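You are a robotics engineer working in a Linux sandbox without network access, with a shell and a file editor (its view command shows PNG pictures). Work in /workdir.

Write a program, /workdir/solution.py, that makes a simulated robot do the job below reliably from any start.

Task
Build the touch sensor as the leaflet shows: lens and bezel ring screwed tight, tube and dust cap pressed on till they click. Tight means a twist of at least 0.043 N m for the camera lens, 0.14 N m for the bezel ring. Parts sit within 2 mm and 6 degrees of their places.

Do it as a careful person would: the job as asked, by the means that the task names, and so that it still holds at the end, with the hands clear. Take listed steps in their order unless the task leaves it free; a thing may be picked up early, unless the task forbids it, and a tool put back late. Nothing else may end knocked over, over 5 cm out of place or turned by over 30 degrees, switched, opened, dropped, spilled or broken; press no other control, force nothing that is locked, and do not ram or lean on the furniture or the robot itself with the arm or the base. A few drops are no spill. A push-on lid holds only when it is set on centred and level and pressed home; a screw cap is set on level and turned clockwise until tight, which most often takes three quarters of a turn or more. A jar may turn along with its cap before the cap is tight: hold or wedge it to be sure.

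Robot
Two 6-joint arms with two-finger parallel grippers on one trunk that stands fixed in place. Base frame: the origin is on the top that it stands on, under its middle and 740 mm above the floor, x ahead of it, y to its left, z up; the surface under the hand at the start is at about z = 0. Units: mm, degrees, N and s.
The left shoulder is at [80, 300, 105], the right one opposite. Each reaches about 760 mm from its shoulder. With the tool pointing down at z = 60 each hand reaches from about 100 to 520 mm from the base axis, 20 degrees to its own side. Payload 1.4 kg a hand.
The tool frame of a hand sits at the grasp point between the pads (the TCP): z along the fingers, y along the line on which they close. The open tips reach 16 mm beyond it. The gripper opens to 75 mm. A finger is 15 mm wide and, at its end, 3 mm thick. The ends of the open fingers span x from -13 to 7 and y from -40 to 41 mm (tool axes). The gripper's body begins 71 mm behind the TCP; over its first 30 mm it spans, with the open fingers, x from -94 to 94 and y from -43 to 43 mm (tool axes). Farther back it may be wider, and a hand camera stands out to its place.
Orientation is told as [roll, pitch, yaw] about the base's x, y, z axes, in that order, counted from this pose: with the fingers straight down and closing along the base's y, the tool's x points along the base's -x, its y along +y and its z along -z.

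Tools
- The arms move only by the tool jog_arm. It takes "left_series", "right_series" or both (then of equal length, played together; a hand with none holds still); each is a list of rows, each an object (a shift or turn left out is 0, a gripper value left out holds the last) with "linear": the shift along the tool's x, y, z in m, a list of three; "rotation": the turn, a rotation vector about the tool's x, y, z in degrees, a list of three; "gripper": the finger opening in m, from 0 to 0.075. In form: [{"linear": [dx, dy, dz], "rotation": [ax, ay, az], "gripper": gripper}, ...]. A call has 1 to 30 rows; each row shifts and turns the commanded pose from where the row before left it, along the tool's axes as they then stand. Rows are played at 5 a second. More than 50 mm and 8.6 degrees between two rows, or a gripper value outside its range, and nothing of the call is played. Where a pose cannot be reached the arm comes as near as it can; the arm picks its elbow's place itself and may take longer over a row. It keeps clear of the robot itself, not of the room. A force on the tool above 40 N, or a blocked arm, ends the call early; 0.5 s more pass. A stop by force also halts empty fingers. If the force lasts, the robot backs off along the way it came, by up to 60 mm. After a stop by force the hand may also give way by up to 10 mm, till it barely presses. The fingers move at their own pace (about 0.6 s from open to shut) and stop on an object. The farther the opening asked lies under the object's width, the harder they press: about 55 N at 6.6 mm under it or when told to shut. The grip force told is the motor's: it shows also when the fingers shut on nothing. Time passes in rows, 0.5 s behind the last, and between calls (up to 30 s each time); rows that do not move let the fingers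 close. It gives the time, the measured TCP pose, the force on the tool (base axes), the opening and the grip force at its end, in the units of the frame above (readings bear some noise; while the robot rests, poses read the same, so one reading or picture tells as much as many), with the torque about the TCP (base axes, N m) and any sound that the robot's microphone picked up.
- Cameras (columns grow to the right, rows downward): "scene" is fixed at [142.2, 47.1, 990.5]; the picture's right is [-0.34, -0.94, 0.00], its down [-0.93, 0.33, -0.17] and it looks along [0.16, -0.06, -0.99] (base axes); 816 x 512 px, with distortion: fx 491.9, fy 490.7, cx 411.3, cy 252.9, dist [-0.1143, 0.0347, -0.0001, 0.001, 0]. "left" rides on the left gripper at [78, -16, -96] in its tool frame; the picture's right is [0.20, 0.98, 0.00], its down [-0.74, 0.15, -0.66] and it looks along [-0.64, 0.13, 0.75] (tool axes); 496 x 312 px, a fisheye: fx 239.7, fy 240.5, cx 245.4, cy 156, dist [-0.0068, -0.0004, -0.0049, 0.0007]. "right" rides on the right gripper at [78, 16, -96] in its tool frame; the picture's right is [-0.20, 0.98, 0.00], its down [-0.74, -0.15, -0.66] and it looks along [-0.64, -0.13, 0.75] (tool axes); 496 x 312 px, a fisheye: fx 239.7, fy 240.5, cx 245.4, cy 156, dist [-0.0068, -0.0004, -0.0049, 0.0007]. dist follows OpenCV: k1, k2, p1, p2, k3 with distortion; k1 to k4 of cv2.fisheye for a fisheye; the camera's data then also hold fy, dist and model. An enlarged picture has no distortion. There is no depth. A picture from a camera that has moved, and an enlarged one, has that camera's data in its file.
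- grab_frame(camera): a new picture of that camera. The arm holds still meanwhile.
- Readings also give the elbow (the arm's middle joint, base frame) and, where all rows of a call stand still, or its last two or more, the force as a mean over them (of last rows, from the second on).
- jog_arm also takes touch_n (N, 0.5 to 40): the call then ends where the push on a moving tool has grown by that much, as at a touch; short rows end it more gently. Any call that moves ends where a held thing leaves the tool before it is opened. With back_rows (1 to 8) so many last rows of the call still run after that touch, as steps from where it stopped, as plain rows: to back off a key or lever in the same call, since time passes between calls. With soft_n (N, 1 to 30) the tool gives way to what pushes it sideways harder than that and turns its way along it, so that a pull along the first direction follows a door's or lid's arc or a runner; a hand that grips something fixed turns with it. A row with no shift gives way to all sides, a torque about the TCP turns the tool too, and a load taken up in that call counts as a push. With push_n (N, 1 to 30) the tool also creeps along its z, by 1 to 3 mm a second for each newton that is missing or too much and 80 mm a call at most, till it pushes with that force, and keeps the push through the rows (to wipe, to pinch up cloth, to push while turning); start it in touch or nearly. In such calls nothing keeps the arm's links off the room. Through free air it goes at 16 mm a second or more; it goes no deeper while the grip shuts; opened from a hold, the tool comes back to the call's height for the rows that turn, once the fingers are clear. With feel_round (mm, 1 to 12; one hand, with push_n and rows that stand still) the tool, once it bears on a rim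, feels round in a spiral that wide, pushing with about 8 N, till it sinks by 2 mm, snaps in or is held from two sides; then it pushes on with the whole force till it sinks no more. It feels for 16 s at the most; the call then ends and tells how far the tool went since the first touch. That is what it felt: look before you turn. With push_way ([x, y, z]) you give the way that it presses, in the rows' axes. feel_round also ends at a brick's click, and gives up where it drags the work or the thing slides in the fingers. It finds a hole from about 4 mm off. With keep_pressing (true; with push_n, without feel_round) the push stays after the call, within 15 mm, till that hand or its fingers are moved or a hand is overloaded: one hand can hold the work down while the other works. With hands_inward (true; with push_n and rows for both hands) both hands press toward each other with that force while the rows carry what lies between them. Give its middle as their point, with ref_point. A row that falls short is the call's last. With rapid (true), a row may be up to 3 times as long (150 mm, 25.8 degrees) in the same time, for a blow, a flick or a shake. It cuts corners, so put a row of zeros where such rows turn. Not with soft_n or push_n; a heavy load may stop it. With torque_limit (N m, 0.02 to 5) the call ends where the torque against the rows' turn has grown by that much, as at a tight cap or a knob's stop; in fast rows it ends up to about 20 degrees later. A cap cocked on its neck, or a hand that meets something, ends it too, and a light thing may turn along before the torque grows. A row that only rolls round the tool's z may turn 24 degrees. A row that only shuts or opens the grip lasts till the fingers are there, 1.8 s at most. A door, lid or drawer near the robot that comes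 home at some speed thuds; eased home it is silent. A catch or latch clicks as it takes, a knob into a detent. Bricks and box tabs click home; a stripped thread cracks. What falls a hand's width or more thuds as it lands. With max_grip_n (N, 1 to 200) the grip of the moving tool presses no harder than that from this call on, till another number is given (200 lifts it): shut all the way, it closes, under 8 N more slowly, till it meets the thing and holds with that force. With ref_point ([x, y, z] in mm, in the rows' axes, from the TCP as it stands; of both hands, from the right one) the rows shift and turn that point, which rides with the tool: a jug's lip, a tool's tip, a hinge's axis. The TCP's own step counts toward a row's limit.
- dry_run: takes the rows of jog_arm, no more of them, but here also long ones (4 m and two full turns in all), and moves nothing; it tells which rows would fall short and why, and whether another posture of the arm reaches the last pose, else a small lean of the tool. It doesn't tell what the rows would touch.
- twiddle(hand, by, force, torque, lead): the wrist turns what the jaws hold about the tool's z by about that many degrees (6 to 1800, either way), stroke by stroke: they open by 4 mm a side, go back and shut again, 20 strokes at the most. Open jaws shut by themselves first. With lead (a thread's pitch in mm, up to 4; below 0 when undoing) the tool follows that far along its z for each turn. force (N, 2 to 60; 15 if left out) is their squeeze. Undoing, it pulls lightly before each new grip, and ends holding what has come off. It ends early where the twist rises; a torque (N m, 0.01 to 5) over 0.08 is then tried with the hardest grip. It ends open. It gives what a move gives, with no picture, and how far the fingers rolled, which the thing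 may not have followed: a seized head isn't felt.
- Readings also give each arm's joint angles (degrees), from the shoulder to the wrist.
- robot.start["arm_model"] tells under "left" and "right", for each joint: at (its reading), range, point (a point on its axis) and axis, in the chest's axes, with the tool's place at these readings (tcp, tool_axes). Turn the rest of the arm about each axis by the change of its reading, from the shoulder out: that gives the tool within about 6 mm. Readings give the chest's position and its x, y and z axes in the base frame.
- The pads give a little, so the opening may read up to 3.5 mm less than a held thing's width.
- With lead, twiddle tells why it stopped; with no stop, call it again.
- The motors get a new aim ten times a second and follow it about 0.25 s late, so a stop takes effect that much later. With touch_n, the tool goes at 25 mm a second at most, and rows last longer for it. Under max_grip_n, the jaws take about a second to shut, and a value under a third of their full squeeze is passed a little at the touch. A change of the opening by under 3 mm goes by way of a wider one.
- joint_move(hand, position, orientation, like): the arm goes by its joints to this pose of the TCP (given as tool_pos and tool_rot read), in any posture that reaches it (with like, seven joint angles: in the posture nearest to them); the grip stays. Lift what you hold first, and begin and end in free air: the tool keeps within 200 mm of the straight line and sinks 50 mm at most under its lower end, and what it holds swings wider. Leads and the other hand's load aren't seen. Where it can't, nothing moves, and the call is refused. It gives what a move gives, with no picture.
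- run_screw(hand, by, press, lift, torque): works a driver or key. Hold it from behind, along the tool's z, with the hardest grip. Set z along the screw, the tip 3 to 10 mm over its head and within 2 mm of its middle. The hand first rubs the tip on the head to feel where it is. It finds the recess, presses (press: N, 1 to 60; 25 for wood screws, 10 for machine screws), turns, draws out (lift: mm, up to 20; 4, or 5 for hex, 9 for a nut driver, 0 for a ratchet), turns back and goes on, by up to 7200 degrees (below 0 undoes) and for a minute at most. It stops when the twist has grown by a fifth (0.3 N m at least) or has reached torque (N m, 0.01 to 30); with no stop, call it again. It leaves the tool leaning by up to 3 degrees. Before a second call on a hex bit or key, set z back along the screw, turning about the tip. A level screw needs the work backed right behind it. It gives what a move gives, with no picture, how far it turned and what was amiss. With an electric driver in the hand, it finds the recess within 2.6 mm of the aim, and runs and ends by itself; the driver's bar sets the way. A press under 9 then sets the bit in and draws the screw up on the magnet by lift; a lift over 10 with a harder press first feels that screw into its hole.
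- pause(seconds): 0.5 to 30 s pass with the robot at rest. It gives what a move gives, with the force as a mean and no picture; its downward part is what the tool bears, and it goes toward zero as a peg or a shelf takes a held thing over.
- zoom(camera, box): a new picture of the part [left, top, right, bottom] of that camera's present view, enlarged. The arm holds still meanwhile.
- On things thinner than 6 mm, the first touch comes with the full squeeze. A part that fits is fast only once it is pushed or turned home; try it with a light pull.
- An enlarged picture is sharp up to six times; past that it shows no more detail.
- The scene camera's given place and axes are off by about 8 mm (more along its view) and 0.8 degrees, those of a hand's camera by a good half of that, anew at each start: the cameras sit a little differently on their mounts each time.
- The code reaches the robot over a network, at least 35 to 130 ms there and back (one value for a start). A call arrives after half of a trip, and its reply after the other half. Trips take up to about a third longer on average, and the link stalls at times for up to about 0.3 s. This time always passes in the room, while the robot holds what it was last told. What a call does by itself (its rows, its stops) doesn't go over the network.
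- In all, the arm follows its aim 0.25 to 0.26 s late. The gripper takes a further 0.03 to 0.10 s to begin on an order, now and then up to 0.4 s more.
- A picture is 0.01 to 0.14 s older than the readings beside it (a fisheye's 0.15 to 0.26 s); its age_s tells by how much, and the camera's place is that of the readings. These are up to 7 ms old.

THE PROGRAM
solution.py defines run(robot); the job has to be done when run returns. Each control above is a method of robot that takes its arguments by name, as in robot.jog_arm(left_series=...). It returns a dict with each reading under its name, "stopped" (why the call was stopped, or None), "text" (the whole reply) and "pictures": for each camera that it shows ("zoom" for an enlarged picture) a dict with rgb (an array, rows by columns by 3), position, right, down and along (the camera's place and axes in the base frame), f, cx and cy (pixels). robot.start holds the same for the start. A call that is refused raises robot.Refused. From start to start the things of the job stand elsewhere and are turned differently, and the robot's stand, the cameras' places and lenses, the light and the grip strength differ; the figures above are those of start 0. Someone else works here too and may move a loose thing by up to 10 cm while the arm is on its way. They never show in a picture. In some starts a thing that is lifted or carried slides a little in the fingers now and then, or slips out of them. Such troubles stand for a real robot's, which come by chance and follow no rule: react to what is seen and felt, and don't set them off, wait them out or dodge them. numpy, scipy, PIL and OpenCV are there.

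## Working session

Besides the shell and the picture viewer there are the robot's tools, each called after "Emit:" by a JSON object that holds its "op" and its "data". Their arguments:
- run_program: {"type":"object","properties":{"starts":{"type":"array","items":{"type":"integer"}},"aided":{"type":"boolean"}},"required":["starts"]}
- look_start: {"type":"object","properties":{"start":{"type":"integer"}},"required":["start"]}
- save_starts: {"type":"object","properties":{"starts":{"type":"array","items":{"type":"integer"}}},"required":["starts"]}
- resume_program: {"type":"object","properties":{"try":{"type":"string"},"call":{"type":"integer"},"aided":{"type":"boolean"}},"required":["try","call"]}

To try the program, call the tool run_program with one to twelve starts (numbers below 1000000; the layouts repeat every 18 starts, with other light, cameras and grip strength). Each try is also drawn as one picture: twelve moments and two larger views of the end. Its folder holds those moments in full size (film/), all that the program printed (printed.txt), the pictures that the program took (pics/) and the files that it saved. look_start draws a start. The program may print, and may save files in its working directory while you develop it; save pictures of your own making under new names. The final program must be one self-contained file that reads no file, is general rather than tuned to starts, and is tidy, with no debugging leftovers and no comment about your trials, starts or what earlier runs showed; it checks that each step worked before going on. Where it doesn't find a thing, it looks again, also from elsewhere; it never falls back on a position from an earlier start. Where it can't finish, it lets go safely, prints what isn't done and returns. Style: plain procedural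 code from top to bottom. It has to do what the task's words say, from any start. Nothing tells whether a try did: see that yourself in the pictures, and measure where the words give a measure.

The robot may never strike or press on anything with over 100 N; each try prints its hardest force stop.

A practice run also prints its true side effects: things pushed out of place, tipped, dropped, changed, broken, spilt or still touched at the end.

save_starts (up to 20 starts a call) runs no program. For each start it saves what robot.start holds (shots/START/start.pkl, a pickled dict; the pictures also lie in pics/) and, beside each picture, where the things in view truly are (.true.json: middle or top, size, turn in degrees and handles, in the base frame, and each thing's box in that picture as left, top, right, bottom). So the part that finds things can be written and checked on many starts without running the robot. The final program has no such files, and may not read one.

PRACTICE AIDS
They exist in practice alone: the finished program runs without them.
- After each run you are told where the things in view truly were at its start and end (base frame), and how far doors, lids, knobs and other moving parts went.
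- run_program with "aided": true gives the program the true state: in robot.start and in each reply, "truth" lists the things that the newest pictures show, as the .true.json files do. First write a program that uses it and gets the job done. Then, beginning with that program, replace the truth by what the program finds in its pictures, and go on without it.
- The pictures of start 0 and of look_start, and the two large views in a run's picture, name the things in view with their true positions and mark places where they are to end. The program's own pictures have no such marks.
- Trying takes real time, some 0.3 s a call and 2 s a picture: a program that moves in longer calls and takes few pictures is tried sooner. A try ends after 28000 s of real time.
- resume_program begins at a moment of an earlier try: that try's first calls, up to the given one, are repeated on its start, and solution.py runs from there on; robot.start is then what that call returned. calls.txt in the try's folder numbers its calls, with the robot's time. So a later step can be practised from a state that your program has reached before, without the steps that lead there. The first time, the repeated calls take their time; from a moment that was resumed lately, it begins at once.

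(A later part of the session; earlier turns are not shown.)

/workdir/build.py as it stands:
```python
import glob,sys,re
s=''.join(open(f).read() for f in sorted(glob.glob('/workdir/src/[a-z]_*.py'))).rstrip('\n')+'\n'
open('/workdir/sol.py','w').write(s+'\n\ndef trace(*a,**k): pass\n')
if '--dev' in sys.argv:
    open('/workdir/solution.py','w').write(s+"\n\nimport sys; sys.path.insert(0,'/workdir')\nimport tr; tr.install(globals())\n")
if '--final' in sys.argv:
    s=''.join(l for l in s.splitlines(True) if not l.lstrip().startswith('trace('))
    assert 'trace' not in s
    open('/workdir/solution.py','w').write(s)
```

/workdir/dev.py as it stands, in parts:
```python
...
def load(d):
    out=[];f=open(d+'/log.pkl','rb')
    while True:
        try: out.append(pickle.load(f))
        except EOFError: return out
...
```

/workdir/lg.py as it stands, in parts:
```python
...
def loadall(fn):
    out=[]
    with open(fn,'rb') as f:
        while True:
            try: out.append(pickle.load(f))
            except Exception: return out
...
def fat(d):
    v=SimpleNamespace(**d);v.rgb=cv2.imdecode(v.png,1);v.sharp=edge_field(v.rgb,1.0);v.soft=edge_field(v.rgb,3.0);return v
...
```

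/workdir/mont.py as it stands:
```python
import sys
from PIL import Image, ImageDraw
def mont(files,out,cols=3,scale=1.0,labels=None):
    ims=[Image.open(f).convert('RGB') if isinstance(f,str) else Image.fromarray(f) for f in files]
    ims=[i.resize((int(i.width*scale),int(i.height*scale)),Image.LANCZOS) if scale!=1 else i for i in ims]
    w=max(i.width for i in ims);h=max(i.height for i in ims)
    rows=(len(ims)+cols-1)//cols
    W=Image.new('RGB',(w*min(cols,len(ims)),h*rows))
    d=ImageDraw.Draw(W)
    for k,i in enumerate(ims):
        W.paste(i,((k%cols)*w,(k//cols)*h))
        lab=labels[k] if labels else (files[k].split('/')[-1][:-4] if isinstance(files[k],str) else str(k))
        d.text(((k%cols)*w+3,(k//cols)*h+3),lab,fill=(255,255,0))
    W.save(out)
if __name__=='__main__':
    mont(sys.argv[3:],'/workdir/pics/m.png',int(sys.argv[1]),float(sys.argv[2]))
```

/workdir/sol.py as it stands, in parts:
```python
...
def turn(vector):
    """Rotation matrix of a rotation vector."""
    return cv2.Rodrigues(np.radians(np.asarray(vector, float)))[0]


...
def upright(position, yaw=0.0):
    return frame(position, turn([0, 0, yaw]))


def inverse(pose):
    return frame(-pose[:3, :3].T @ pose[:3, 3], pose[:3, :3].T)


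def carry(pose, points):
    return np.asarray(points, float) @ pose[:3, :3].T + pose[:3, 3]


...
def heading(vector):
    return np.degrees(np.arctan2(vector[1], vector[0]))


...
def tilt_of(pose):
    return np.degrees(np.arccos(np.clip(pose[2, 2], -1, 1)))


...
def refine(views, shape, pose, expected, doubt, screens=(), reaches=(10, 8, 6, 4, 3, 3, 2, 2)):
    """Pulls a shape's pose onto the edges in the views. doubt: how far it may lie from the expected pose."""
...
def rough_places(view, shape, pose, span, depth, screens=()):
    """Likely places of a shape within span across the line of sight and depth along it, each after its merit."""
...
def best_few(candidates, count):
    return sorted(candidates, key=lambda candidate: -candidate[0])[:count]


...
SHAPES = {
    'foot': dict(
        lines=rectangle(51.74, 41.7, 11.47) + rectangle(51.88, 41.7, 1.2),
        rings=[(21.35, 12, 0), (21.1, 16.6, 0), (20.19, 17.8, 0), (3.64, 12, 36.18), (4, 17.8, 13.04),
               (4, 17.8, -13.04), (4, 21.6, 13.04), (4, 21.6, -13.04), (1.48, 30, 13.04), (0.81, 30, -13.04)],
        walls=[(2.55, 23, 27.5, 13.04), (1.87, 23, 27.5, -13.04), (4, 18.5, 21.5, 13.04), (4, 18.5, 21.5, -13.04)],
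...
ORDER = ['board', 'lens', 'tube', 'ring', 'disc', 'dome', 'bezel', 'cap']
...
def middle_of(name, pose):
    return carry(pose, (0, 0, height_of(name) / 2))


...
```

```bash
cd /workdir; cat src/i_build.py src/j_main.py; cat ed.py tr.py
```

```text
# ---------------------------------------------------------------- putting a part on

# Heights at which a part is lined up anew, before it goes down over something.
STOPS = dict(tube=(29,), bezel=(88,))
# How the aim is shifted, along and across the camera's view, from try to try.
SHIFTS = ((0, 0), (0, 0), (1.2, 0), (-1.2, 0), (0, 1.2), (0, -1.2))


def over_foot(arm, height, yaw, shift=(0, 0)):
    """The tool's pose that has the held part on the foot's axis, at this height and yaw."""
    return bot.places['foot'] @ upright((0, 0, height), yaw) @ frame((*shift, 0)) @ inverse(arm.held)


def held_place(arm):
    """Where the held part is in the foot's frame."""
    return (inverse(bot.places['foot']) @ tool_pose(arm) @ arm.held)[:3, 3]


def come_over_foot(arm):
    """Brings the held part over the foot. Gives the yaw at which it is to go on."""
    name = arm.holding
    for _ in range(4):
        search(['foot'])
        foot = bot.places['foot']
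        yaws = [0] if name == 'board' else np.array([0, 30, -30, 60, -60, 90, -90]) - twist_at(arm, foot)
        for yaw in yaws:
            above, seated = over_foot(arm, hover_height(name), yaw), over_foot(arm, SEAT[name], yaw)
            path = in_reach(arm, raised(above, -18), seated) and route(arm, above, [seated])
            if path:
                break
        else:
            raise Trouble(f'the {arm.hand} hand cannot put the {name} on')
        travel(arm, above, path)
        if locate(arm, 'foot') is None:
            del bot.places['foot']
        elif np.hypot(*held_place(arm)[:2]) < 15 and abs(gap_between(foot, bot.places['foot'])[5]) < 12:
            return yaw
    raise Trouble('the foot is not found under the hand')


def gauge(arm):
    """Measures the held part and the foot under it. Tells whether the foot is still there."""
    shape, foot = shape_of('foot'), bot.places['foot']
    close = measure_held(arm, [(shape, foot)])
    wide = view_of(arm, 'foot', foot, 5)
    found, agreement = fit([wide, close], shape, [foot], 5, 5, 1.5, wide.screens + held_screen(arm, wide))
    if agreement > AGREES - 0.04:
        bot.places['foot'] = found
    trace('gauge', held_place(arm), gap_between(foot, found), agreement, keep=(wide, shape, found))
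    return agreement > AGREES - 0.04


def shoulder_way(arm):
    """How the held part moves with a degree of the shoulder alone."""
    tool, rates = true_chain(arm, joints(arm))
    return rates_at(rates, tool[:3, :3] @ arm.held[:3, 3])[:3, 1]


def line_up(arm, height, yaw, shift, slack):
    """Holds the part so that the shoulder alone will take it to the foot's axis at this height, 4 mm lower."""
    def goal():
        way = shoulder_way(arm)
        return frame(way / way[2] * 4) @ over_foot(arm, height, yaw, shift)

    regain_step(arm)
    glide(arm, raised(goal(), 2), pace=8)
    for round_ in range(3):
        if not gauge(arm):
            return False
        miss = np.hypot(*gap_between(tool_pose(arm) @ arm.held, goal() @ arm.held)[:2])
        if miss > 1.4 * slack or round_ == 0:
            settle(arm, goal(), arm.held[:3, 3], slack, vertical=1.3, angular=0.7, tries=10)
        if miss < 2.5 * slack and round_ > 0 or slack > 0.9:
            break
    return True


def sink(arm, height):
    """Lowers the part to a height, or till it bears. The other joints stay stuck, so the part cannot stray."""
    step = 1 / abs(shoulder_way(arm)[2])
    aim = joints(arm) + SAG
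    aim[1] += FRICTION[1] + 1.5 * step
    for _ in range(12):
        aim[1] += 1.5 * step
        follow(arm, [aim.copy()])
        if held_place(arm)[2] < height or (aim - SAG - joints(arm))[1] > FRICTION[1] + 4 * step:
            break
    trace('sunk', held_place(arm), _)


def press(arm, yaw, shift, force):
    """Presses the part down, rocking the wrist a little against friction. Gives the height that it comes to."""
    aim = bearing(arm, postures(arm, [over_foot(arm, held_place(arm)[2], yaw, shift)])[0], force)
    aim[1] += FRICTION[1]
    rocking = [aim + 0.9 * np.r_[0, 0, 0, along(angle)] for angle in range(0, 480, 60)]
    follow(arm, list(np.linspace(arm.aim, aim, 3)[1:]) + rocking + [aim])
    trace('pressed', force, held_place(arm), bot.reply[arm.hand + '_wrist_force'], bot.reply.get('heard'))
    return held_place(arm)[2]


def slide_home(arm, yaw, shift):
    """Lets a part in as far as it goes without force. Tells whether it went."""
    name = arm.holding
    rest = THREADS.get(name, SEAT[name])
    entered = ENTRY[name] - min(3, 0.55 * (ENTRY[name] - rest))
    sink(arm, entered - 0.5)
    if held_place(arm)[2] > entered and all(press(arm, yaw, shift, force) > entered for force in (2, 4)):
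        return False
    if held_place(arm)[2] > rest + 3:
        glide(arm, over_foot(arm, rest, yaw), pace=3, rest=0)
    return any(press(arm, yaw, (0, 0), force) < rest + 2 for force in (2, 4, 7))


def snap_home(arm, yaw, shift):
    """Presses a part on till it clicks. Tells whether it did."""
    name, bot.sounds = arm.holding, ''
    sink(arm, ENTRY[name] - 3)
    for force in (3, 6, 10, 14, 18, 22, 26, 30):
        height = press(arm, yaw, shift, force)
        if 'snap' in bot.sounds or 'click' in bot.sounds:
            press(arm, yaw, (0, 0), force)
            return True
        if force >= 6 and height > ENTRY[name] + 2.5:
            break
    return False


def insert(arm):
    """Puts the held part in its place on the foot and lets go."""
    name, yaw = arm.holding, None
    for shift in SHIFTS:
        if yaw is None:
            yaw = come_over_foot(arm)
            if not all(line_up(arm, height - 4, yaw, (0, 0), 1.0) for height in STOPS.get(name, ())):
                yaw = None
                continue
        if not line_up(arm, ENTRY[name] - 0.5, yaw, shift, 0.45 if name == 'board' else 0.65):
            yaw = None
        elif (snap_home if name in SNAPS else slide_home)(arm, yaw, shift):
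            if name in SNAPS:
                relax(arm, 4)
            bot.seats[name], bot.turned = THREADS.get(name, SEAT[name]), 0
            let_go(arm)
            return
        else:
            relax(arm, 3)
            glide(arm, raised(tool_pose(arm), ENTRY[name] + 5 - held_place(arm)[2]), pace=4)
    raise Trouble(f'the {name} does not go on')


def turning_pose(arm, name, twist, rise=0):
    """The tool round a part on the build, along its axis."""
    foot = bot.places['foot']
    return foot @ upright((0, 0, SEAT[name] + TIPS[name] + 17.5 + rise), twist - twist_at(arm, foot)) @ frame(axes=DOWN)


def clear_of(name):
    """How far the fingers rise from their grip on a part to be clear of it."""
    return HEIGHT[name] - TIPS[name] + 14


def visit_foot(name):
    """Brings an empty hand over the part that is on the build. Gives its arm."""
    for _ in range(4):
        search(['foot'])
        foot = bot.places['foot']
        arm = min(bot.arms, key=lambda other: abs(apart(foot[:3, 3], other.base) - 270) + 30 * other.parked)
        set_fingers(arm, 75, squeeze=200)
        goals = (turning_pose(arm, name, twist, clear_of(name) + 8) for twist in (0, 45, -45, 90, -90))
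        travel(arm, next((goal for goal in goals if route(arm, goal)), turning_pose(arm, name, 0, clear_of(name))))
        if locate(arm, 'foot') is None:
            del bot.places['foot']
        elif apart(foot[:3, 3], bot.places['foot'][:3, 3]) < 15:
            return arm
    raise Trouble('the foot is not found under the hand')


def find_foot_under(arm):
    """Measures the whole build under the hand afresh."""
    view = view_of(arm, 'foot', bot.places['foot'], 12)
    pose = recognise(view, 'foot', bot.places['foot'], 12, 6, 1.5, 24, AGREES - 0.04)
    if pose is None:
        raise Trouble('the foot is no longer where it was seen')
    bot.places['foot'] = pose
    return view


def looks_seated(arm, name):
    """Whether the camera shows a part straight and at its height on the build."""
    find_foot_under(arm)
    foot, beneath = bot.places['foot'], {part: seat for part, seat in bot.seats.items() if part != name}
    seat = foot @ frame((0, 0, bot.seats[name]))
    view = view_of(arm, name, seat, 14)
    screens = view.screens + [(stack_shape(beneath), foot)]
    pose, agreement = fit([view], SHAPES[name], [raised(seat, 2)], 4, 5, 3, screens)
    offset = inverse(seat) @ pose
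    trace('inspect', name, offset[:3, 3], tilt_of(offset), agreement, keep=(view, SHAPES[name], pose))
    return agreement > AGREES and np.hypot(*offset[:2, 3]) < 2.5 and offset[2, 3] < 2.2 and tilt_of(offset) < 5


def inspect(arm, name):
    """Looks at a part that was let go on the build, in doubt from a second side. Tells whether it sits right."""
    if grip_width(arm) < 70:
        set_fingers(arm, 75)
    if looks_seated(arm, name):
        return True
    twist = stance(arm, tool_pose(arm))[3]
    roll_to(arm, name, twist - np.copysign(55, twist), clear_of(name) + 8)
    return looks_seated(arm, name)


# ---------------------------------------------------------------- screwing

# The twist that counts as tight (N m), the push while turning, and the squeeze, at which the pads slip before
# the thread can come to harm.
TIGHT, PUSH, SQUEEZE = dict(lens=0.10, bezel=0.24), dict(lens=1, bezel=5), dict(lens=21, bezel=24)
THREAD_TURN = 1090      # about how far both threads turn till they are home


def roll_to(arm, name, twist, rise=0):
    """Swings the open hand round a part."""
    start = stance(arm, tool_pose(arm))[3]
    twists = start + (twist - start) * eased(int(abs(twist - start) / 5.2) + 3)
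    follow(arm, with_lead(arm, postures(arm, [turning_pose(arm, name, side, rise) for side in twists])), rest=1)


def stroke_ends(arm, name):
    """The twists between which the hand can swing round a part."""
    for ends in ((105, -105), (60, -105), (105, -60), (60, -60), (20, -80), (80, -20), (30, -30)):
        twists = np.r_[np.linspace(stance(arm, tool_pose(arm))[3], ends[0], 10), np.linspace(ends[0], ends[1] - 8, 15)]
        poses = [turning_pose(arm, name, twist) for twist in twists]
        if in_reach(arm, *poses) and passable(arm, postures(arm, poses)):
            return ends
    raise Trouble(f'there is no room to turn the {name}')


def turn_on(arm, name, angle):
    """Turns the gripped part clockwise from wherever the hand has yielded to. Gives the twist that it takes."""
    here, spin = tool_pose(arm), np.r_[0, 0, 0, -angle * bot.places['foot'][:3, 2]]
    shares = np.linspace(0, 1, int(angle / 7) + 2)[1:]
    follow(arm, with_lead(arm, postures(arm, [nudged(here, spin * share) for share in shares]), PUSH[name]))
    bot.turned += angle
    bot.seats[name] = np.interp(bot.turned, (0, THREAD_TURN), (THREADS[name], SEAT[name]))
    trace('turn', stance(arm, tool_pose(arm))[3], bot.reply[arm.hand + '_torque'][2], grip_width(arm), gap_between(turning_pose(arm, name, stance(arm, tool_pose(arm))[3]), tool_pose(arm)), bot.reply[arm.hand + '_wrist_force'], bot.reply.get('heard', ''))
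    return bot.reply[arm.hand + '_torque'][2]


def screw(arm, name):
    """Turns a part clockwise, stroke by stroke, till it is tight."""
    regain_step(arm)
    first, last = stroke_ends(arm, name)
    arm.anchors.append(None)
    for twist in (last, (first + last) / 2, first):
        roll_to(arm, name, twist, clear_of(name))
        take_note(arm, 'foot', find_foot_under(arm), bot.places['foot'])
    trace('errors', arm.errors)
    set_fingers(arm, opening_for(WIDTH[name]))
    glide(arm, turning_pose(arm, name, first), pace=10)
    pieces, tight = round((first - last) / 20), False
    for _ in range(int(1.6 * THREAD_TURN / (first - last))):
        find_foot_under(arm)
        settle(arm, turning_pose(arm, name, first), (0, 0, 12), 1.0, vertical=1.5, angular=0.7, tries=6)
        set_fingers(arm, 0, SQUEEZE[name])
        if not grips(arm, WIDTH[name]):
            raise Trouble(f'the fingers missed the {name}')
        tight = any(turn_on(arm, name, (first - last) / pieces) > TIGHT[name] and turn_on(arm, name, 7) > TIGHT[name]
                    for _ in range(pieces))
        relax(arm)
        set_fingers(arm, opening_for(WIDTH[name]), squeeze=200)
        if tight:
            break
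        roll_to(arm, name, first)
    glide(arm, raised(tool_pose(arm), clear_of(name)), pace=10)
    if not tight:
        raise Trouble(f'the {name} does not get tight')
    bot.seats[name] = SEAT[name]
    if bot.turned < 0.85 * THREAD_TURN and not inspect(arm, name):
        raise Trouble(f'the {name} jams before it is home')


# ---------------------------------------------------------------- the job

PATIENCE = 900      # seconds for one part


def free_hands():
    """After a mishap: stands a held thing on the table, or opens the fingers and lifts them clear."""
    for arm in bot.arms:
        if arm.holding and grips(arm, arm.width):
            set_aside(arm)
        elif arm.holding or not arm.parked:
            if arm.holding:
                bot.lost_at, bot.ruled_out, arm.holding = tool_pose(arm)[:3, 3], [], None
            set_fingers(arm, min(75, grip_width(arm) + 14), squeeze=200)
            relax(arm)
            here = tool_pose(arm)
            glide(arm, raised(here, max(0, safe_heights(arm, [here])[0] - here[2, 3])), pace=12)


def add_part(name):
    """Brings one part from wherever it lies to its place. Tells whether it is there, or was only handed on."""
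    if name in bot.seats:
        arm = visit_foot(name)
    else:
        search(['foot', name])
        bring_foot_in_reach()
        bot.lost_at = bot.places[name][:3, 3]
        grasp = pick_up(name, bot.arms)
        arm = grasp.arm
        if not goes_straight_on(grasp):
            set_aside(arm)
            return False
        insert(arm)
    if name not in SNAPS and bot.turned == 0 and not inspect(arm, name):
        bot.places[name] = bot.places['foot'] @ frame((0, 0, bot.seats.pop(name)))
        raise Trouble(f'the {name} does not sit right')
    if name in THREADS:
        screw(arm, name)
    return True


def keep_trying(name):
    """Works on a part till it is in its place, or till there is no more hope. Tells whether it is."""
    bot.failed_grasps, bot.fallen, bot.ruled_out, mishap = [], None, [], False
    trace('=====', name, part=name)
    give_up_at = bot.reply['t'] + PATIENCE
    for _ in range(14):
        try:
            if mishap:
                free_hands()
            mishap = False
            if add_part(name):
                return True
        except (Trouble, bot.robot.Refused) as trouble:
            print(f'{name}: {trouble}')
            bot.fallen, mishap = name, True
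        if bot.reply['t'] > give_up_at:
            break
    return False


def get_ready():
    scan_scene(bot.robot.start['pictures']['scene'], [])
    for arm in bot.arms:
        regain_step(arm)
        path = route(arm, pose_at(arm, 210, 0, 125))
        if path:
            follow(arm, with_lead(arm, path), rest=2)
        find_mount(arm)
    search(['foot'] + ORDER)


def run(robot):
    bot.robot, bot.reply, bot.sounds = robot, robot.start, ''
    bot.arms = [new_arm(hand, robot.start) for hand in HANDS]
    bot.places, bot.scene_places, bot.seats, bot.done = {}, {}, {}, []
    bot.mat, bot.fallen, bot.lost_at = np.zeros(PLAN.shape[:2], bool), None, np.zeros(3)
    try:
        get_ready()
    except (Trouble, robot.Refused) as trouble:
        print(trouble)
    for name in ORDER:
        if not keep_trying(name):
            break
        bot.done.append(name)
    try:
        free_hands()
        make_way_for()
    except (Trouble, robot.Refused) as trouble:
        print(trouble)
    left = ORDER[len(bot.done):]
    print('Not done: ' + ', '.join(left) if left else 'The touch sensor is built.')
def sub(fn,a,b,n=1):
    fn='/workdir/src/'+[f for f in __import__('os').listdir('/workdir/src') if f.startswith(fn+'_')][0]
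    s=open(fn).read();assert s.count(a)>=1,(fn,a);assert n==0 or s.count(a)==n,(fn,a,s.count(a));open(fn,'w').write(s.replace(a,b))
def cut(fn,a,b,new):
    fn='/workdir/src/'+[f for f in __import__('os').listdir('/workdir/src') if f.startswith(fn+'_')][0]
    s=open(fn).read();i=s.index(a);j=len(s) if b is None else s.index(b,i);open(fn,'w').write(s[:i]+new+s[j:])
"""development wrapper: tracing with truth, kept views"""
import sys,pickle,time,os,traceback,builtins
import numpy as np,cv2
np.set_printoptions(precision=1,suppress=True,linewidth=250)
cv2.setNumThreads(1)
TN={'foot':'sensor foot','board':'camera board','ring':'light ring','disc':'acrylic disc','dome':'gel dome','lens':'camera lens','tube':'sensor tube','bezel':'bezel ring','cap':'dust cap','holder':'lens holder'}
CAP=1450
class Overtime(BaseException): pass
def install(G):
    bot=G['bot'];st=dict(part=None,truth={},n=0,t0=time.time());out=open('out.txt','a')
    def fmt(x):
        if isinstance(x,(float,np.floating)): return f'{x:.2f}'
        return str(x)
    def tstr():
        T=st['truth'];p=T.get(TN.get(st['part']));f=T.get('sensor foot')
        if not p: return ''
        s=f"| {p['centre'][0]:.0f},{p['centre'][1]:.0f} z{p['foot_top_z'][0]:.0f} y{p['yaw']:.0f} t{p['tilt']}"
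        if f:
            d=np.array(p['centre'][:2])-f['centre'][:2]
            if np.hypot(*d)<25:
                d=G['turn']([0,0,-f['yaw']])[:2,:2]@d;s=f"| rel {d[0]:.1f},{d[1]:.1f} z{p['foot_top_z'][0]:.0f} y{p['yaw']:.0f} t{p['tilt']}"
            s+=f" F {f['centre'][0]:.0f},{f['centre'][1]:.0f} y{f['yaw']:.0f}"
        return s
    def trace(*a,keep=None,part=None):
        if part: st['part']=part
        tag=''
        if keep:
            v,shape,pose=keep;d={k:x for k,x in vars(v).items() if k not in('sharp','soft','rgb')};d['png']=cv2.imencode('.png',v.rgb,[cv2.IMWRITE_PNG_COMPRESSION,1])[1]
            with open('views.pkl','ab') as f: pickle.dump(dict(n=st['n'],tag=' '.join(map(fmt,a[:2])),args=a,view=d,shape=shape,pose=pose,t=bot.reply['t'],truth=dict(st['truth']),done=list(bot.done),part=st['part'],foot=bot.places.get('foot')),f)
            tag=f"#{st['n']}";st['n']+=1
        out.write(f"{bot.reply['t']:.0f} {' '.join(map(fmt,a))} {tag} {tstr()}\n");out.flush()
    def pr(*a):
        trace('PRINT',*a);builtins.print(f"{bot.reply['t']:.0f}",*a)
    G['trace']=trace;G['print']=pr
    ask0=G['ask'];lg=open('log.pkl','wb')
    def ask(control,**k):
        try: r=ask0(control,**k)
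        except bot.robot.Refused as e: trace('REFUSED',control,str(e)[:200]);raise
        for t in r.get('truth',()):
            o=st['truth'].get(t['name'])
            if o and t['name']!=TN.get(st['part']) and np.hypot(o['centre'][0]-t['centre'][0],o['centre'][1]-t['centre'][1])>25 and t['foot_top_z'][0]<3 and not any(a.holding for a in bot.arms if a.holding=='foot'): trace('MOVED',t['name'],o['centre'],t['centre'],t['tilt'])
            elif o and t['name']==TN.get(st['part']) and np.hypot(o['centre'][0]-t['centre'][0],o['centre'][1]-t['centre'][1])>12 and not any(a.holding for a in bot.arms): trace('MOVED',t['name'],o['centre'],t['centre'],t['tilt'])
            st['truth'][t['name']]=t
        pickle.dump((control,k,{a:b for a,b in r.items() if a not in('pictures','text')},{a.hand:a.aim.copy() for a in bot.arms}),lg);lg.flush()
        if r.get('t',0)>CAP: raise Overtime()
        odd=[l for l in r['text'].split('\n') if any(w in l for w in('stopped','out of reach','leant','heard','fall short'))]
        if odd: trace('NOTE',control,[l[:170] for l in odd])
        return r
    G['ask']=ask
    run0=G['run']
    def run(robot):
        for t in robot.start.get('truth',()): st['truth'][t['name']]=t
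        import json
        mode=json.load(open('/workdir/mode.json'));f=st['truth'].get('sensor foot');key=f and f"{f['centre'][0]:.0f},{f['centre'][1]:.0f}"
        try:
            if 'map' in mode:
                import xr;xr.run(G,robot,mode['map'].index(key),st)
            elif key in mode:
                import xp;xp.run(G,robot,mode[key],st,int(time.time()*1000)%100000)
            else: run0(robot)
        except Overtime: trace('PRINT overtime')
        except Exception: out.write(traceback.format_exc());out.flush();raise
        finally:
            for a in bot.arms: trace('errors',a.hand,a.errors)
            trace('END real',time.time()-st['t0'],'cpu',time.process_time())
    G['run']=run
```

```bash
cd /workdir; cat lg.py; cat vx.py; cat sm.py; cat t16.py; cat t17.py; python3 - <<'E'
import pickle
from lg import *
V=loadall('runs/018_start11/views.pkl')
print(len(V));g=[v for v in V if v['tag'].startswith('gauge')]
print(len(g));print(g[5]['truth']['camera lens'],g[5]['truth']['sensor foot'],g[5]['view'].keys())
E
```

```text
"""log helpers"""
import pickle,sys,io
import numpy as np,cv2
import sol
from sol import *
np.set_printoptions(precision=2,suppress=True,linewidth=200)
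def loadall(fn):
    out=[]
    with open(fn,'rb') as f:
        while True:
            try: out.append(pickle.load(f))
            except Exception: return out
def setup(start=0):
    st=pickle.load(open(f'/workdir/shots/{start%18}/start.pkl','rb'))
    bot.reply=st;bot.arms=[new_arm(h,st) for h in HANDS];bot.done=[];bot.seats={};bot.scene_places={};bot.fallen=None;bot.ruled_out=[];bot.failed_grasps=[];bot.lost_at=np.zeros(3);bot.mat=np.zeros(PLAN.shape[:2],bool);bot.places={};bot.sounds=''
    return {a.hand:a for a in bot.arms}
def fat(d):
    v=SimpleNamespace(**d);v.rgb=cv2.imdecode(v.png,1);v.sharp=edge_field(v.rgb,1.0);v.soft=edge_field(v.rgb,3.0);return v
def draw(view,items,scale=1,gamma=.6):
    im=cv2.resize((255*(view.rgb/255.)**gamma).astype(np.uint8),None,fx=scale,fy=scale,interpolation=cv2.INTER_CUBIC)
    for k,(shape,pose,screens) in enumerate(items):
        P,T=visible_edges(view,shape,pose,screens)
        for u in (project(view,carry(pose,P))+.5)*scale-.5:
            cv2.circle(im,tuple(int(round(x*16)) for x in np.clip(u,-1e4,1e4)),int(10+3*scale),((255,0,255),(255,255,0),(0,255,0))[k%3],-1,cv2.LINE_AA,4)
    return im
"""vx.py COLS SCALE DRAW run:idx,idx .. -> pics/m.png"""
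from lg import *
from mont import mont
ims=[];lab=[]
for a in sys.argv[4:]:
    run,idx=a.split(':');V={d['n']:d for d in loadall(f'runs/{run}/views.pkl')}
    for i in map(int,idx.split(',')):
        d=V[i];v=fat(d['view'])
        ims.append(draw(v,[(d['shape'],d['pose'],v.screens)] if int(sys.argv[3]) else [],float(sys.argv[2]),.8));lab.append(f"{run[4:]}#{i} {d['tag']}"[:30])
mont(ims,'pics/m.png',int(sys.argv[1]),1,lab)
"""sm.py RUN: one-line-per-event summary of all starts in a run"""
import sys,glob,re
for f in sorted(glob.glob(f'/workdir/runs/{sys.argv[1]}*/out.txt')):
    o=[];press=0;g=0;turn=[];st=0
    def flush():
        global press,g,turn,st
        if g: o.append(f'g{g}p{press}s{st}')
        if turn: o.append(f'turn{len(turn)}:{max(turn[:-2],default=0):.2f}/{turn[-1]:.2f}')
        press=g=st=0;turn=[]
    for l in open(f):
        l=re.sub(' +',' ',l);w=l.split()
        if len(w)<2: continue
        if not w[0].isdigit(): o.append('\n   !'+l.strip()[:150]);continue
        if w[1]=='=====': flush();o.append(f'| {w[2]}@{w[0]}')
        elif w[1]=='gauge': g+=1
        elif w[1]=='pressed': press+=1
        elif w[1]=='settled': st+=int(w[2])
        elif w[1]=='turn': turn.append(float(w[3]))
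        elif w[1]=='set': o.append('relay' if w[3]!='foot' else 'footmove')
        elif w[1]=='inspect' and w[2]!='foot': m=re.findall(r'-?[\d.]+',l.split(w[2],1)[1]);flush();o.append(f'[{m[2]} {m[4]}]')
        elif w[1]=='MOVED': o.append(f'<moved {w[3]}@{w[0]}>')
        elif w[1] in('PRINT','REFUSED') or (w[1]=='NOTE' and 'stopped' in l): flush();o.append(f'\n   *{w[0]} '+' '.join(w[2:])[:130]+'\n   ')
        elif w[1]=='END': flush();o.append(f'END {w[0]} real {w[3]}')
    print(f.split('/')[-2],' '.join(o))
from lg import *
setup(3)
D=pickle.load(open('fallen.pkl','rb'));R=pickle.load(open('hyps.pkl','rb'))
def explained(view,name,pose,spot):
    strength=saturate(np.sqrt(view.sharp[...,0]+view.sharp[...,2]))**4
    mid=spot+(0,0,HEIGHT[name]/2);rad=view.f*(np.hypot(RADIUS[name],HEIGHT[name]/2)+6)/np.linalg.norm(mid-view.pose[:3,3])
    near=cv2.circle(np.zeros(strength.shape,np.uint8),tuple(np.int_(project(view,mid)).tolist()),int(rad),1,-1)
    P=project(view,carry(pose,visible_edges(view,SHAPES[name],pose,view.screens,0.4)[0]));P=np.int_(P[in_picture(view,P)]+.5)
    m=np.zeros_like(near);m[P[:,1],P[:,0]]=1;m=cv2.dilate(m,cv2.getStructuringElement(cv2.MORPH_ELLIPSE,(7,7)))
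    return (strength*m*near).sum()/(strength*near).sum()
for d,(H,_) in zip(D,R):
    v=fat(d['view']);o=[]
    for p,a in H:
        e=explained(v,d['name'],p,d['spot']);low=carry(p,hull(d['name']))[:,2].min();t=tilt_of(p)
        o.append((np.sqrt(a*e)/(1+(low/14)**2),t,a,e,low))
    o.sort(reverse=True);k=[]
    for x in o:
        if all(abs(x[1]-y[1])>20 for y in k): k.append(x)
    ok='--' if d['tilt'] is None else 'ok' if abs(k[0][1]-d['tilt'])<12 else 'XX'
    print(f"{d['id']:9s} {d['name']:5s} {str(d['tilt']):4s} {ok}",' | '.join(f'{s:.2f} t{t:3.0f} a{a:.2f} e{e:.2f} z{l:2.0f}' for s,t,a,e,l in k[:3]))
from lg import *
from mont import mont
setup(3)
D={d['id']:d for d in pickle.load(open('fallen.pkl','rb'))};ims=[];lab=[]
for i in sys.argv[1:]:
    d=D[i];v=fat(d['view']);n=d['name']
    G=[g for g in lying_poses(n,d['spot']) if abs(tilt_of(g)-d['tilt'])<12]
    S=best_few([s for g in G for s in rough_places(v,SHAPES[n],g,13,4,v.screens)],6)
    if d['tilt']%180: S=[b for _,p in S for b in jiggled(v,n,p,5)]
    p,a=max([refine([v],SHAPES[n],s,s,[10,10,4,3,3,8],v.screens) for _,s in S],key=lambda x:x[1])
    c=project(v,middle_of(n,p));r=int(1.45*v.f*RADIUS[n]/np.linalg.norm(p[:3,3]-v.pose[:3,3])*(1.25 if n in('lens','tube') else 1))
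    k=200/r;im=draw(v,[(SHAPES[n],p,v.screens)],k,.55);im=cv2.getRectSubPix(im,(400,400),tuple(c*k));ims.append(im);lab.append(f'{i} {a:.2f} t{tilt_of(p):.0f} z{carry(p,hull(n))[:,2].min():.0f}')
mont(ims,'pics/m.png',4,1,lab)
144
22
{'name': 'camera lens', 'centre': [356.0, 207.0, 41.0], 'size': [20.0, 20.0, 20.0], 'yaw': 3.0, 'tilt': 0, 'foot_top_z': [31.0, 51.0]} {'name': 'sensor foot', 'centre': [356.0, 206.0, 15.0], 'size': [104.0, 84.0, 30.0], 'yaw': 103.0, 'tilt': 0, 'foot_top_z': [0.0, 30.0]} dict_keys(['pose', 'f', 'centre', 'screens', 'q', 'tool', 'png'])
```

```bash
cd /workdir; python3 build.py; cat > g1.py <<'E'
from lg import *
import glob
TN={'foot':'sensor foot','board':'camera board','ring':'light ring','disc':'acrylic disc','dome':'gel dome','lens':'camera lens','tube':'sensor tube','bezel':'bezel ring','cap':'dust cap'}
for r in ['018_start11','018_start13','018_start7']:
    V=loadall(f'runs/{r}/views.pkl');print(r);part=None;o=''
    for d in V:
        if d['tag'].startswith('gauge') or d['tag']=='recognise foot':
            if 'q' not in d['view']: continue
            if d['part']!=part: print(o);part=d['part'];o=f'  {part:6s}'
            p=d['pose'];t=np.degrees(p[:2,2])
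            o+=f" {d['tag'][0]}{d['n']}({t[0]:.1f},{t[1]:.1f},z{p[2,3]:.0f},{d['args'][-1]:.2f})"
    print(o)
E
python3 g1.py
```

```text
018_start11

  board  r9(0.8,0.7,z1,0.24) r10(3.5,-4.1,z1,0.62) r11(-0.0,-0.2,z-0,0.64) r12(0.2,-0.1,z-0,0.66) r13(0.1,-0.1,z-0,0.65) r19(1.1,-0.6,z-0,0.55) g21(0.6,-0.2,z-0,0.55) g23(0.7,-0.2,z-0,0.55) g25(0.7,-0.2,z-0,0.56) r26(0.4,-0.3,z-0,0.57)
  lens   r32(0.3,-0.0,z-1,0.60) g34(0.2,-0.0,z-1,0.56) g36(-0.1,-0.1,z-1,0.57) r37(0.1,-0.0,z-0,0.60) r39(0.0,-0.0,z0,0.55) r40(0.2,-0.1,z-0,0.61) r41(0.3,-0.4,z-2,0.57) r42(0.2,-0.2,z-1,0.57) r43(0.0,-0.0,z-1,0.58) r44(-0.2,0.2,z-1,0.58) r45(-0.1,0.3,z-1,0.59) r46(-0.2,0.4,z-1,0.60) r47(-0.3,0.5,z-0,0.61)
  tube   r52(0.9,0.6,z0,0.62) g54(0.3,0.4,z-0,0.70) g56(0.4,-0.2,z-0,0.74) g58(0.5,-0.2,z-0,0.74)
  ring   r63(-0.3,-0.1,z0,0.56) g65(-0.5,0.0,z-0,0.54) g67(-0.4,0.1,z0,0.54) r68(0.0,-0.3,z-0,0.62)
  disc   r74(0.1,-0.3,z1,0.65) g76(0.3,-0.2,z-0,0.62) g78(0.2,-0.2,z0,0.63) r79(0.4,-0.4,z1,0.61)
  dome   r85(0.3,-0.4,z0,0.63) g87(0.3,-0.4,z-0,0.61) g89(0.3,-0.2,z-0,0.61) r90(0.5,-0.6,z0,0.59)
  bezel  r102(0.2,-0.3,z-0,0.55) g104(-1.5,-2.0,z-0,0.55) g106(-2.1,-2.5,z-1,0.47) g108(-2.3,-2.4,z-1,0.47) g110(-2.5,-2.5,z-1,0.46) g112(-4.3,-3.9,z-1,0.47) g114(-6.0,-5.0,z7,0.44) r115(-5.5,-5.1,z-0,0.38) r117(-5.4,-4.4,z-2,0.29) r118(-5.6,-4.6,z-3,0.27) r119(-0.2,-0.1,z-1,0.66) r120(-0.2,-0.1,z-1,0.66) r122(-0.0,0.3,z-1,0.55) r123(-0.0,0.2,z-1,0.59) r124(-0.2,-0.0,z-1,0.56) r125(-0.1,-0.3,z-1,0.57) r126(-0.1,-0.1,z-1,0.59) r127(-0.2,-0.1,z-1,0.59) r128(-0.3,-0.2,z-1,0.59) r129(-0.3,-0.1,z-1,0.59) r130(-0.3,-0.0,z-0,0.60)
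  cap    r139(-0.3,-0.1,z-0,0.65) g141(0.1,-0.1,z-0,0.59) g143(-0.1,0.1,z-0,0.59)
018_start13

  board  r9(2.1,-0.7,z-0,0.38) r10(0.6,0.3,z2,0.66) r11(0.5,0.0,z0,0.67) r17(0.6,2.1,z5,0.44) g19(0.4,0.6,z3,0.50) g21(0.5,0.5,z2,0.51) g23(0.4,0.5,z2,0.49) r24(0.5,0.7,z2,0.50)
  lens   r30(0.5,-0.1,z4,0.58) g32(0.4,-0.2,z3,0.58) g34(0.2,-0.3,z3,0.59) r35(0.4,-0.6,z3,0.59) r37(0.7,-0.5,z2,0.54) r38(0.1,-0.5,z1,0.59) r39(0.2,0.1,z3,0.58) r40(0.1,0.2,z2,0.59) r41(-0.0,0.0,z2,0.59) r42(-0.1,0.1,z3,0.60) r43(-0.1,0.1,z2,0.60) r44(-0.2,0.0,z2,0.60) r45(-0.3,0.2,z3,0.61)
  tube   r50(-1.9,4.0,z-1,0.62) g52(-2.0,2.2,z0,0.50) g54(-2.6,3.9,z-1,0.52) g56(-3.2,4.8,z-0,0.45) g58(-3.5,5.6,z1,0.38) g60(-4.0,5.9,z-1,0.41)
  ring   r65(-4.6,6.8,z-2,0.39) g67(-4.3,6.5,z5,0.34) g69(-4.5,6.3,z6,0.32) g71(-4.4,6.7,z4,0.31) r72(-3.7,7.7,z3,0.34) r73(1.4,-2.6,z2,0.50) g75(0.3,-1.5,z1,0.40) g77(-0.0,-0.2,z2,0.47) r78(-0.1,-0.3,z2,0.51)
  disc   r84(0.0,-0.6,z2,0.63) g86(0.1,-0.4,z2,0.60) g88(-0.0,-0.5,z2,0.66) r89(0.1,-0.3,z2,0.63)
  dome   r95(-0.1,-0.4,z2,0.63) g97(-0.2,-0.4,z2,0.63) g99(-0.0,-0.3,z2,0.64) r100(0.3,0.1,z3,0.59)
  bezel  r106(0.2,0.0,z2,0.59) g108(0.0,-0.1,z2,0.56) g110(-0.3,-0.5,z2,0.62) g112(-0.2,-0.4,z2,0.62) r113(0.1,-0.3,z3,0.59) r115(-0.1,-0.1,z1,0.53) r116(-0.0,-0.3,z2,0.60) r117(0.1,0.1,z3,0.56) r118(0.2,0.2,z2,0.58) r119(0.1,0.1,z3,0.59) r120(0.1,0.0,z3,0.60) r121(0.0,0.0,z3,0.60) r122(0.1,0.1,z3,0.60) r123(0.1,0.0,z3,0.61)
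  cap    r134(0.1,-0.5,z2,0.63) g136(0.1,-0.3,z2,0.59) g138(0.1,-0.4,z2,0.60)
018_start7

  board  r22(-2.3,0.2,z8,0.56) g24(0.0,-0.3,z1,0.48) g26(0.2,-0.4,z1,0.48) r27(0.7,-1.3,z1,0.52) r29(0.1,-1.3,z-2,0.49) r35(-0.3,-0.4,z-20,0.51) r36(-0.0,0.1,z-20,0.54) g38(0.1,-0.3,z-21,0.56) g40(0.0,-0.5,z-21,0.58) r41(0.2,-0.4,z-20,0.54)
  lens   r47(1.2,-0.4,z-19,0.58) g49(1.2,-0.4,z-20,0.55) g51(1.2,-0.5,z-19,0.55) r52(0.8,0.0,z-19,0.59) r54(1.4,-1.0,z-18,0.55) r55(0.7,-0.0,z-20,0.59) r56(0.2,-1.4,z-21,0.54) r57(-0.5,-1.3,z-20,0.58) r58(-0.5,-1.2,z-19,0.57) r59(-0.4,-1.1,z-19,0.58) r60(-0.3,-1.0,z-20,0.58) r61(-0.5,-1.0,z-20,0.57) r62(-0.4,-1.1,z-20,0.58)
```

```bash
cd /workdir; cat > g2.py <<'E'
from lg import *
import glob
from multiprocessing import Pool
cv2.setNumThreads(1)
TN={'foot':'sensor foot','board':'camera board','ring':'light ring','disc':'acrylic disc','dome':'gel dome','lens':'camera lens','tube':'sensor tube','bezel':'bezel ring','cap':'dust cap'}
SW=[1.5,0.5,0.2,0.1,0.02]
def job(r):
    V=loadall(r+'/views.pkl');out=[]
    for i,d in enumerate(V):
        if not d['tag'].startswith('gauge'): continue
        h=V[i-1];name=d['part'];wide,close=fat(d['view']),fat(h['view']);held=h['pose']
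        T=d['truth'];p,f=T[TN[name]],T['sensor foot']
        true=turn([0,0,-f['yaw']])@(np.array(p['centre'])-[*f['centre'][:2],0])
        scr=wide.screens+[(SHAPES[name],held)]
        mid=middle_of(name,held);res=[(d['pose'],d['args'][-1])]
        start=d['pose']
        lev=upright(start[:3,3],heading(start[:3,0]))
        for sw in SW:
            st=[(m,s) for m,s in rough_places(wide,d['shape'],lev,5,5,scr)]
            res.append(max([refine([wide,close],d['shape'],s,lev,[5,5,5,sw,sw,3.5],scr) for _,s in best_few(st,3)],key=lambda x:x[1]))
        out.append((r[-7:],d['n'],name,true,p['tilt'],[(carry(inverse(q),mid)-true,tilt_of(inverse(q)@held),a,np.degrees(q[:2,2])) for q,a in res]))
    return out
if __name__=='__main__':
    R=sum(Pool(2).map(job,sorted(glob.glob('runs/018_start*/'))),[])
    pickle.dump(R,open('g2.pkl','wb'))
E
sed -i "s#r+'/views.pkl'#r+'views.pkl'#" g2.py; time OMP_NUM_THREADS=1 python3 g2.py; cat > g3.py <<'E'
from lg import *
R=pickle.load(open('g2.pkl','rb'))
for name in ORDER:
    S=[r for r in R if r[2]==name];print(name,len(S))
    for k in range(len(S[0][5])):
        e=np.array([r[5][k][0] for r in S]);t=np.array([r[5][k][1]-r[4] for r in S]);a=np.array([r[5][k][2] for r in S]);xy=np.hypot(e[:,0],e[:,1])
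        print(f'   v{k} xy rms {np.sqrt((xy**2).mean()):.2f} max {xy.max():.1f} z {e[:,2].mean():.1f}±{e[:,2].std():.1f} tilt rms {np.sqrt((t**2).mean()):.2f} max {np.abs(t).max():.1f} agree {a.mean():.2f} min {a.min():.2f}')
E
python3 g3.py
```

```text
multiprocessing.pool.RemoteTraceback: 
"""
Traceback (most recent call last):
  File "/workdir/g2.py", line 15, in job
    mid=middle_of(name,held);res=[(d['pose'],d['args'][-1])]
  File "/workdir/sol.py", line 642, in middle_of
    return carry(pose, (0, 0, height_of(name) / 2))
                              ~~~~~~~~~^^^^^^
  File "/workdir/sol.py", line 628, in height_of
    return max([HEIGHT[name]] + [seat + HEIGHT[part] for part, seat in bot.seats.items() if name == 'foot'])
                                                                       ^^^^^^^^^
AttributeError: 'types.SimpleNamespace' object has no attribute 'seats'
"""

The above exception was the direct cause of the following exception:

Traceback (most recent call last):
  File "/workdir/g2.py", line 24, in <module>
    R=sum(Pool(2).map(job,sorted(glob.glob('runs/018_start*/'))),[])
          ~~~~~~~~~~~^^^^^^^^^^^^^^^^^^^^^^^^^^^^^^^^^^^^^^^^^^^
AttributeError: 'types.SimpleNamespace' object has no attribute 'seats'

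real	0m1.605s
user	0m1.836s
sys	0m0.594s
Traceback (most recent call last):
  File "/workdir/g3.py", line 2, in <module>
    R=pickle.load(open('g2.pkl','rb'))
                  ~~~~^^^^^^^^^^^^^^^
FileNotFoundError: [Errno 2] No such file or directory: 'g2.pkl'
```

```bash
cd /workdir; sed -i 's/^cv2.setNumThreads(1)/cv2.setNumThreads(1);setup(0)/' g2.py; time OMP_NUM_THREADS=1 python3 g2.py; python3 g3.py
```

```text
board 19
   v0 xy rms 0.58 max 1.3 z -0.1±0.9 tilt rms 1.28 max 3.8 agree 0.56 min 0.48
   v1 xy rms 0.59 max 1.3 z -0.1±0.9 tilt rms 1.27 max 3.8 agree 0.56 min 0.48
   v2 xy rms 0.61 max 1.3 z -0.1±0.9 tilt rms 1.26 max 3.6 agree 0.55 min 0.47
   v3 xy rms 0.67 max 1.4 z -0.0±0.9 tilt rms 1.22 max 3.5 agree 0.54 min 0.47
   v4 xy rms 0.68 max 1.4 z -0.0±0.9 tilt rms 1.21 max 3.5 agree 0.54 min 0.47
   v5 xy rms 0.69 max 1.4 z -0.0±0.9 tilt rms 1.20 max 3.5 agree 0.54 min 0.46
lens 14
   v0 xy rms 0.69 max 1.2 z -0.0±0.5 tilt rms 0.59 max 1.1 agree 0.54 min 0.41
   v1 xy rms 0.69 max 1.2 z -0.0±0.5 tilt rms 0.58 max 1.1 agree 0.54 min 0.41
   v2 xy rms 0.68 max 1.2 z -0.1±0.6 tilt rms 0.51 max 1.1 agree 0.54 min 0.41
   v3 xy rms 0.72 max 1.1 z -0.1±0.7 tilt rms 0.48 max 0.9 agree 0.53 min 0.40
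   v4 xy rms 0.75 max 1.1 z -0.1±0.6 tilt rms 0.48 max 1.0 agree 0.53 min 0.40
   v5 xy rms 0.75 max 1.1 z -0.1±0.7 tilt rms 0.48 max 1.0 agree 0.52 min 0.40
tube 20
   v0 xy rms 1.23 max 2.5 z 1.6±1.1 tilt rms 1.69 max 5.2 agree 0.60 min 0.38
   v1 xy rms 1.39 max 2.7 z 1.0±0.4 tilt rms 0.66 max 1.7 agree 0.62 min 0.50
   v2 xy rms 1.51 max 2.8 z 1.2±0.6 tilt rms 0.54 max 1.1 agree 0.62 min 0.49
   v3 xy rms 1.60 max 2.8 z 1.2±0.6 tilt rms 0.50 max 1.1 agree 0.61 min 0.48
   v4 xy rms 1.60 max 2.9 z 1.2±0.6 tilt rms 0.51 max 1.1 agree 0.60 min 0.48
   v5 xy rms 1.60 max 2.9 z 1.2±0.6 tilt rms 0.52 max 1.1 agree 0.60 min 0.48
ring 30
   v0 xy rms 2.28 max 7.5 z -0.7±1.0 tilt rms 2.38 max 8.2 agree 0.52 min 0.31
   v1 xy rms 0.94 max 1.8 z -0.4±0.4 tilt rms 0.61 max 1.3 agree 0.53 min 0.44
   v2 xy rms 0.77 max 1.3 z -0.4±0.4 tilt rms 0.41 max 0.8 agree 0.53 min 0.43
   v3 xy rms 0.78 max 1.2 z -0.3±0.4 tilt rms 0.42 max 0.9 agree 0.52 min 0.42
   v4 xy rms 0.78 max 1.1 z -0.3±0.4 tilt rms 0.42 max 0.8 agree 0.52 min 0.42
   v5 xy rms 0.79 max 1.1 z -0.3±0.4 tilt rms 0.43 max 0.8 agree 0.51 min 0.42
disc 12
   v0 xy rms 0.68 max 1.1 z -0.9±0.3 tilt rms 0.87 max 1.5 agree 0.61 min 0.59
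   v1 xy rms 0.67 max 1.1 z -0.9±0.3 tilt rms 0.86 max 1.5 agree 0.61 min 0.59
   v2 xy rms 0.68 max 1.1 z -0.9±0.3 tilt rms 0.86 max 1.5 agree 0.61 min 0.59
   v3 xy rms 0.69 max 1.1 z -0.9±0.4 tilt rms 0.84 max 1.6 agree 0.61 min 0.59
   v4 xy rms 0.67 max 1.1 z -0.8±0.4 tilt rms 0.83 max 1.6 agree 0.58 min 0.55
   v5 xy rms 0.63 max 1.1 z -0.7±0.4 tilt rms 0.82 max 1.6 agree 0.56 min 0.51
dome 12
   v0 xy rms 0.69 max 1.1 z -0.2±0.4 tilt rms 0.45 max 0.8 agree 0.62 min 0.57
   v1 xy rms 0.69 max 1.1 z -0.2±0.4 tilt rms 0.45 max 0.8 agree 0.62 min 0.57
   v2 xy rms 0.68 max 1.1 z -0.2±0.4 tilt rms 0.45 max 0.8 agree 0.62 min 0.57
   v3 xy rms 0.63 max 0.8 z 0.1±0.8 tilt rms 0.53 max 0.9 agree 0.60 min 0.50
   v4 xy rms 0.61 max 0.8 z -0.0±0.7 tilt rms 0.59 max 0.9 agree 0.57 min 0.48
   v5 xy rms 0.66 max 0.9 z 0.0±1.0 tilt rms 0.63 max 1.0 agree 0.55 min 0.48
bezel 21
   v0 xy rms 3.82 max 11.7 z -0.6±1.7 tilt rms 1.34 max 4.2 agree 0.56 min 0.44
   v1 xy rms 1.41 max 4.7 z -0.5±1.0 tilt rms 0.69 max 2.2 agree 0.56 min 0.47
   v2 xy rms 0.77 max 1.2 z -0.4±1.1 tilt rms 0.36 max 0.6 agree 0.56 min 0.47
   v3 xy rms 0.70 max 1.1 z -0.4±1.0 tilt rms 0.31 max 0.7 agree 0.55 min 0.45
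   v4 xy rms 0.73 max 1.1 z -0.4±1.0 tilt rms 0.31 max 0.7 agree 0.55 min 0.45
   v5 xy rms 0.74 max 1.2 z -0.4±1.0 tilt rms 0.31 max 0.7 agree 0.54 min 0.45
cap 12
   v0 xy rms 0.71 max 1.2 z -0.0±0.6 tilt rms 0.50 max 0.8 agree 0.56 min 0.43
   v1 xy rms 0.68 max 1.4 z -0.1±0.5 tilt rms 0.44 max 0.7 agree 0.57 min 0.44
   v2 xy rms 0.65 max 1.4 z 0.0±0.6 tilt rms 0.42 max 0.7 agree 0.56 min 0.43
   v3 xy rms 0.61 max 1.0 z -0.0±0.6 tilt rms 0.45 max 0.8 agree 0.55 min 0.43
   v4 xy rms 0.61 max 0.9 z -0.0±0.6 tilt rms 0.49 max 0.9 agree 0.54 min 0.43
   v5 xy rms 0.60 max 0.9 z -0.1±0.6 tilt rms 0.50 max 0.9 agree 0.54 min 0.43
real	4m18.398s
user	7m52.612s
sys	0m2.893s
```

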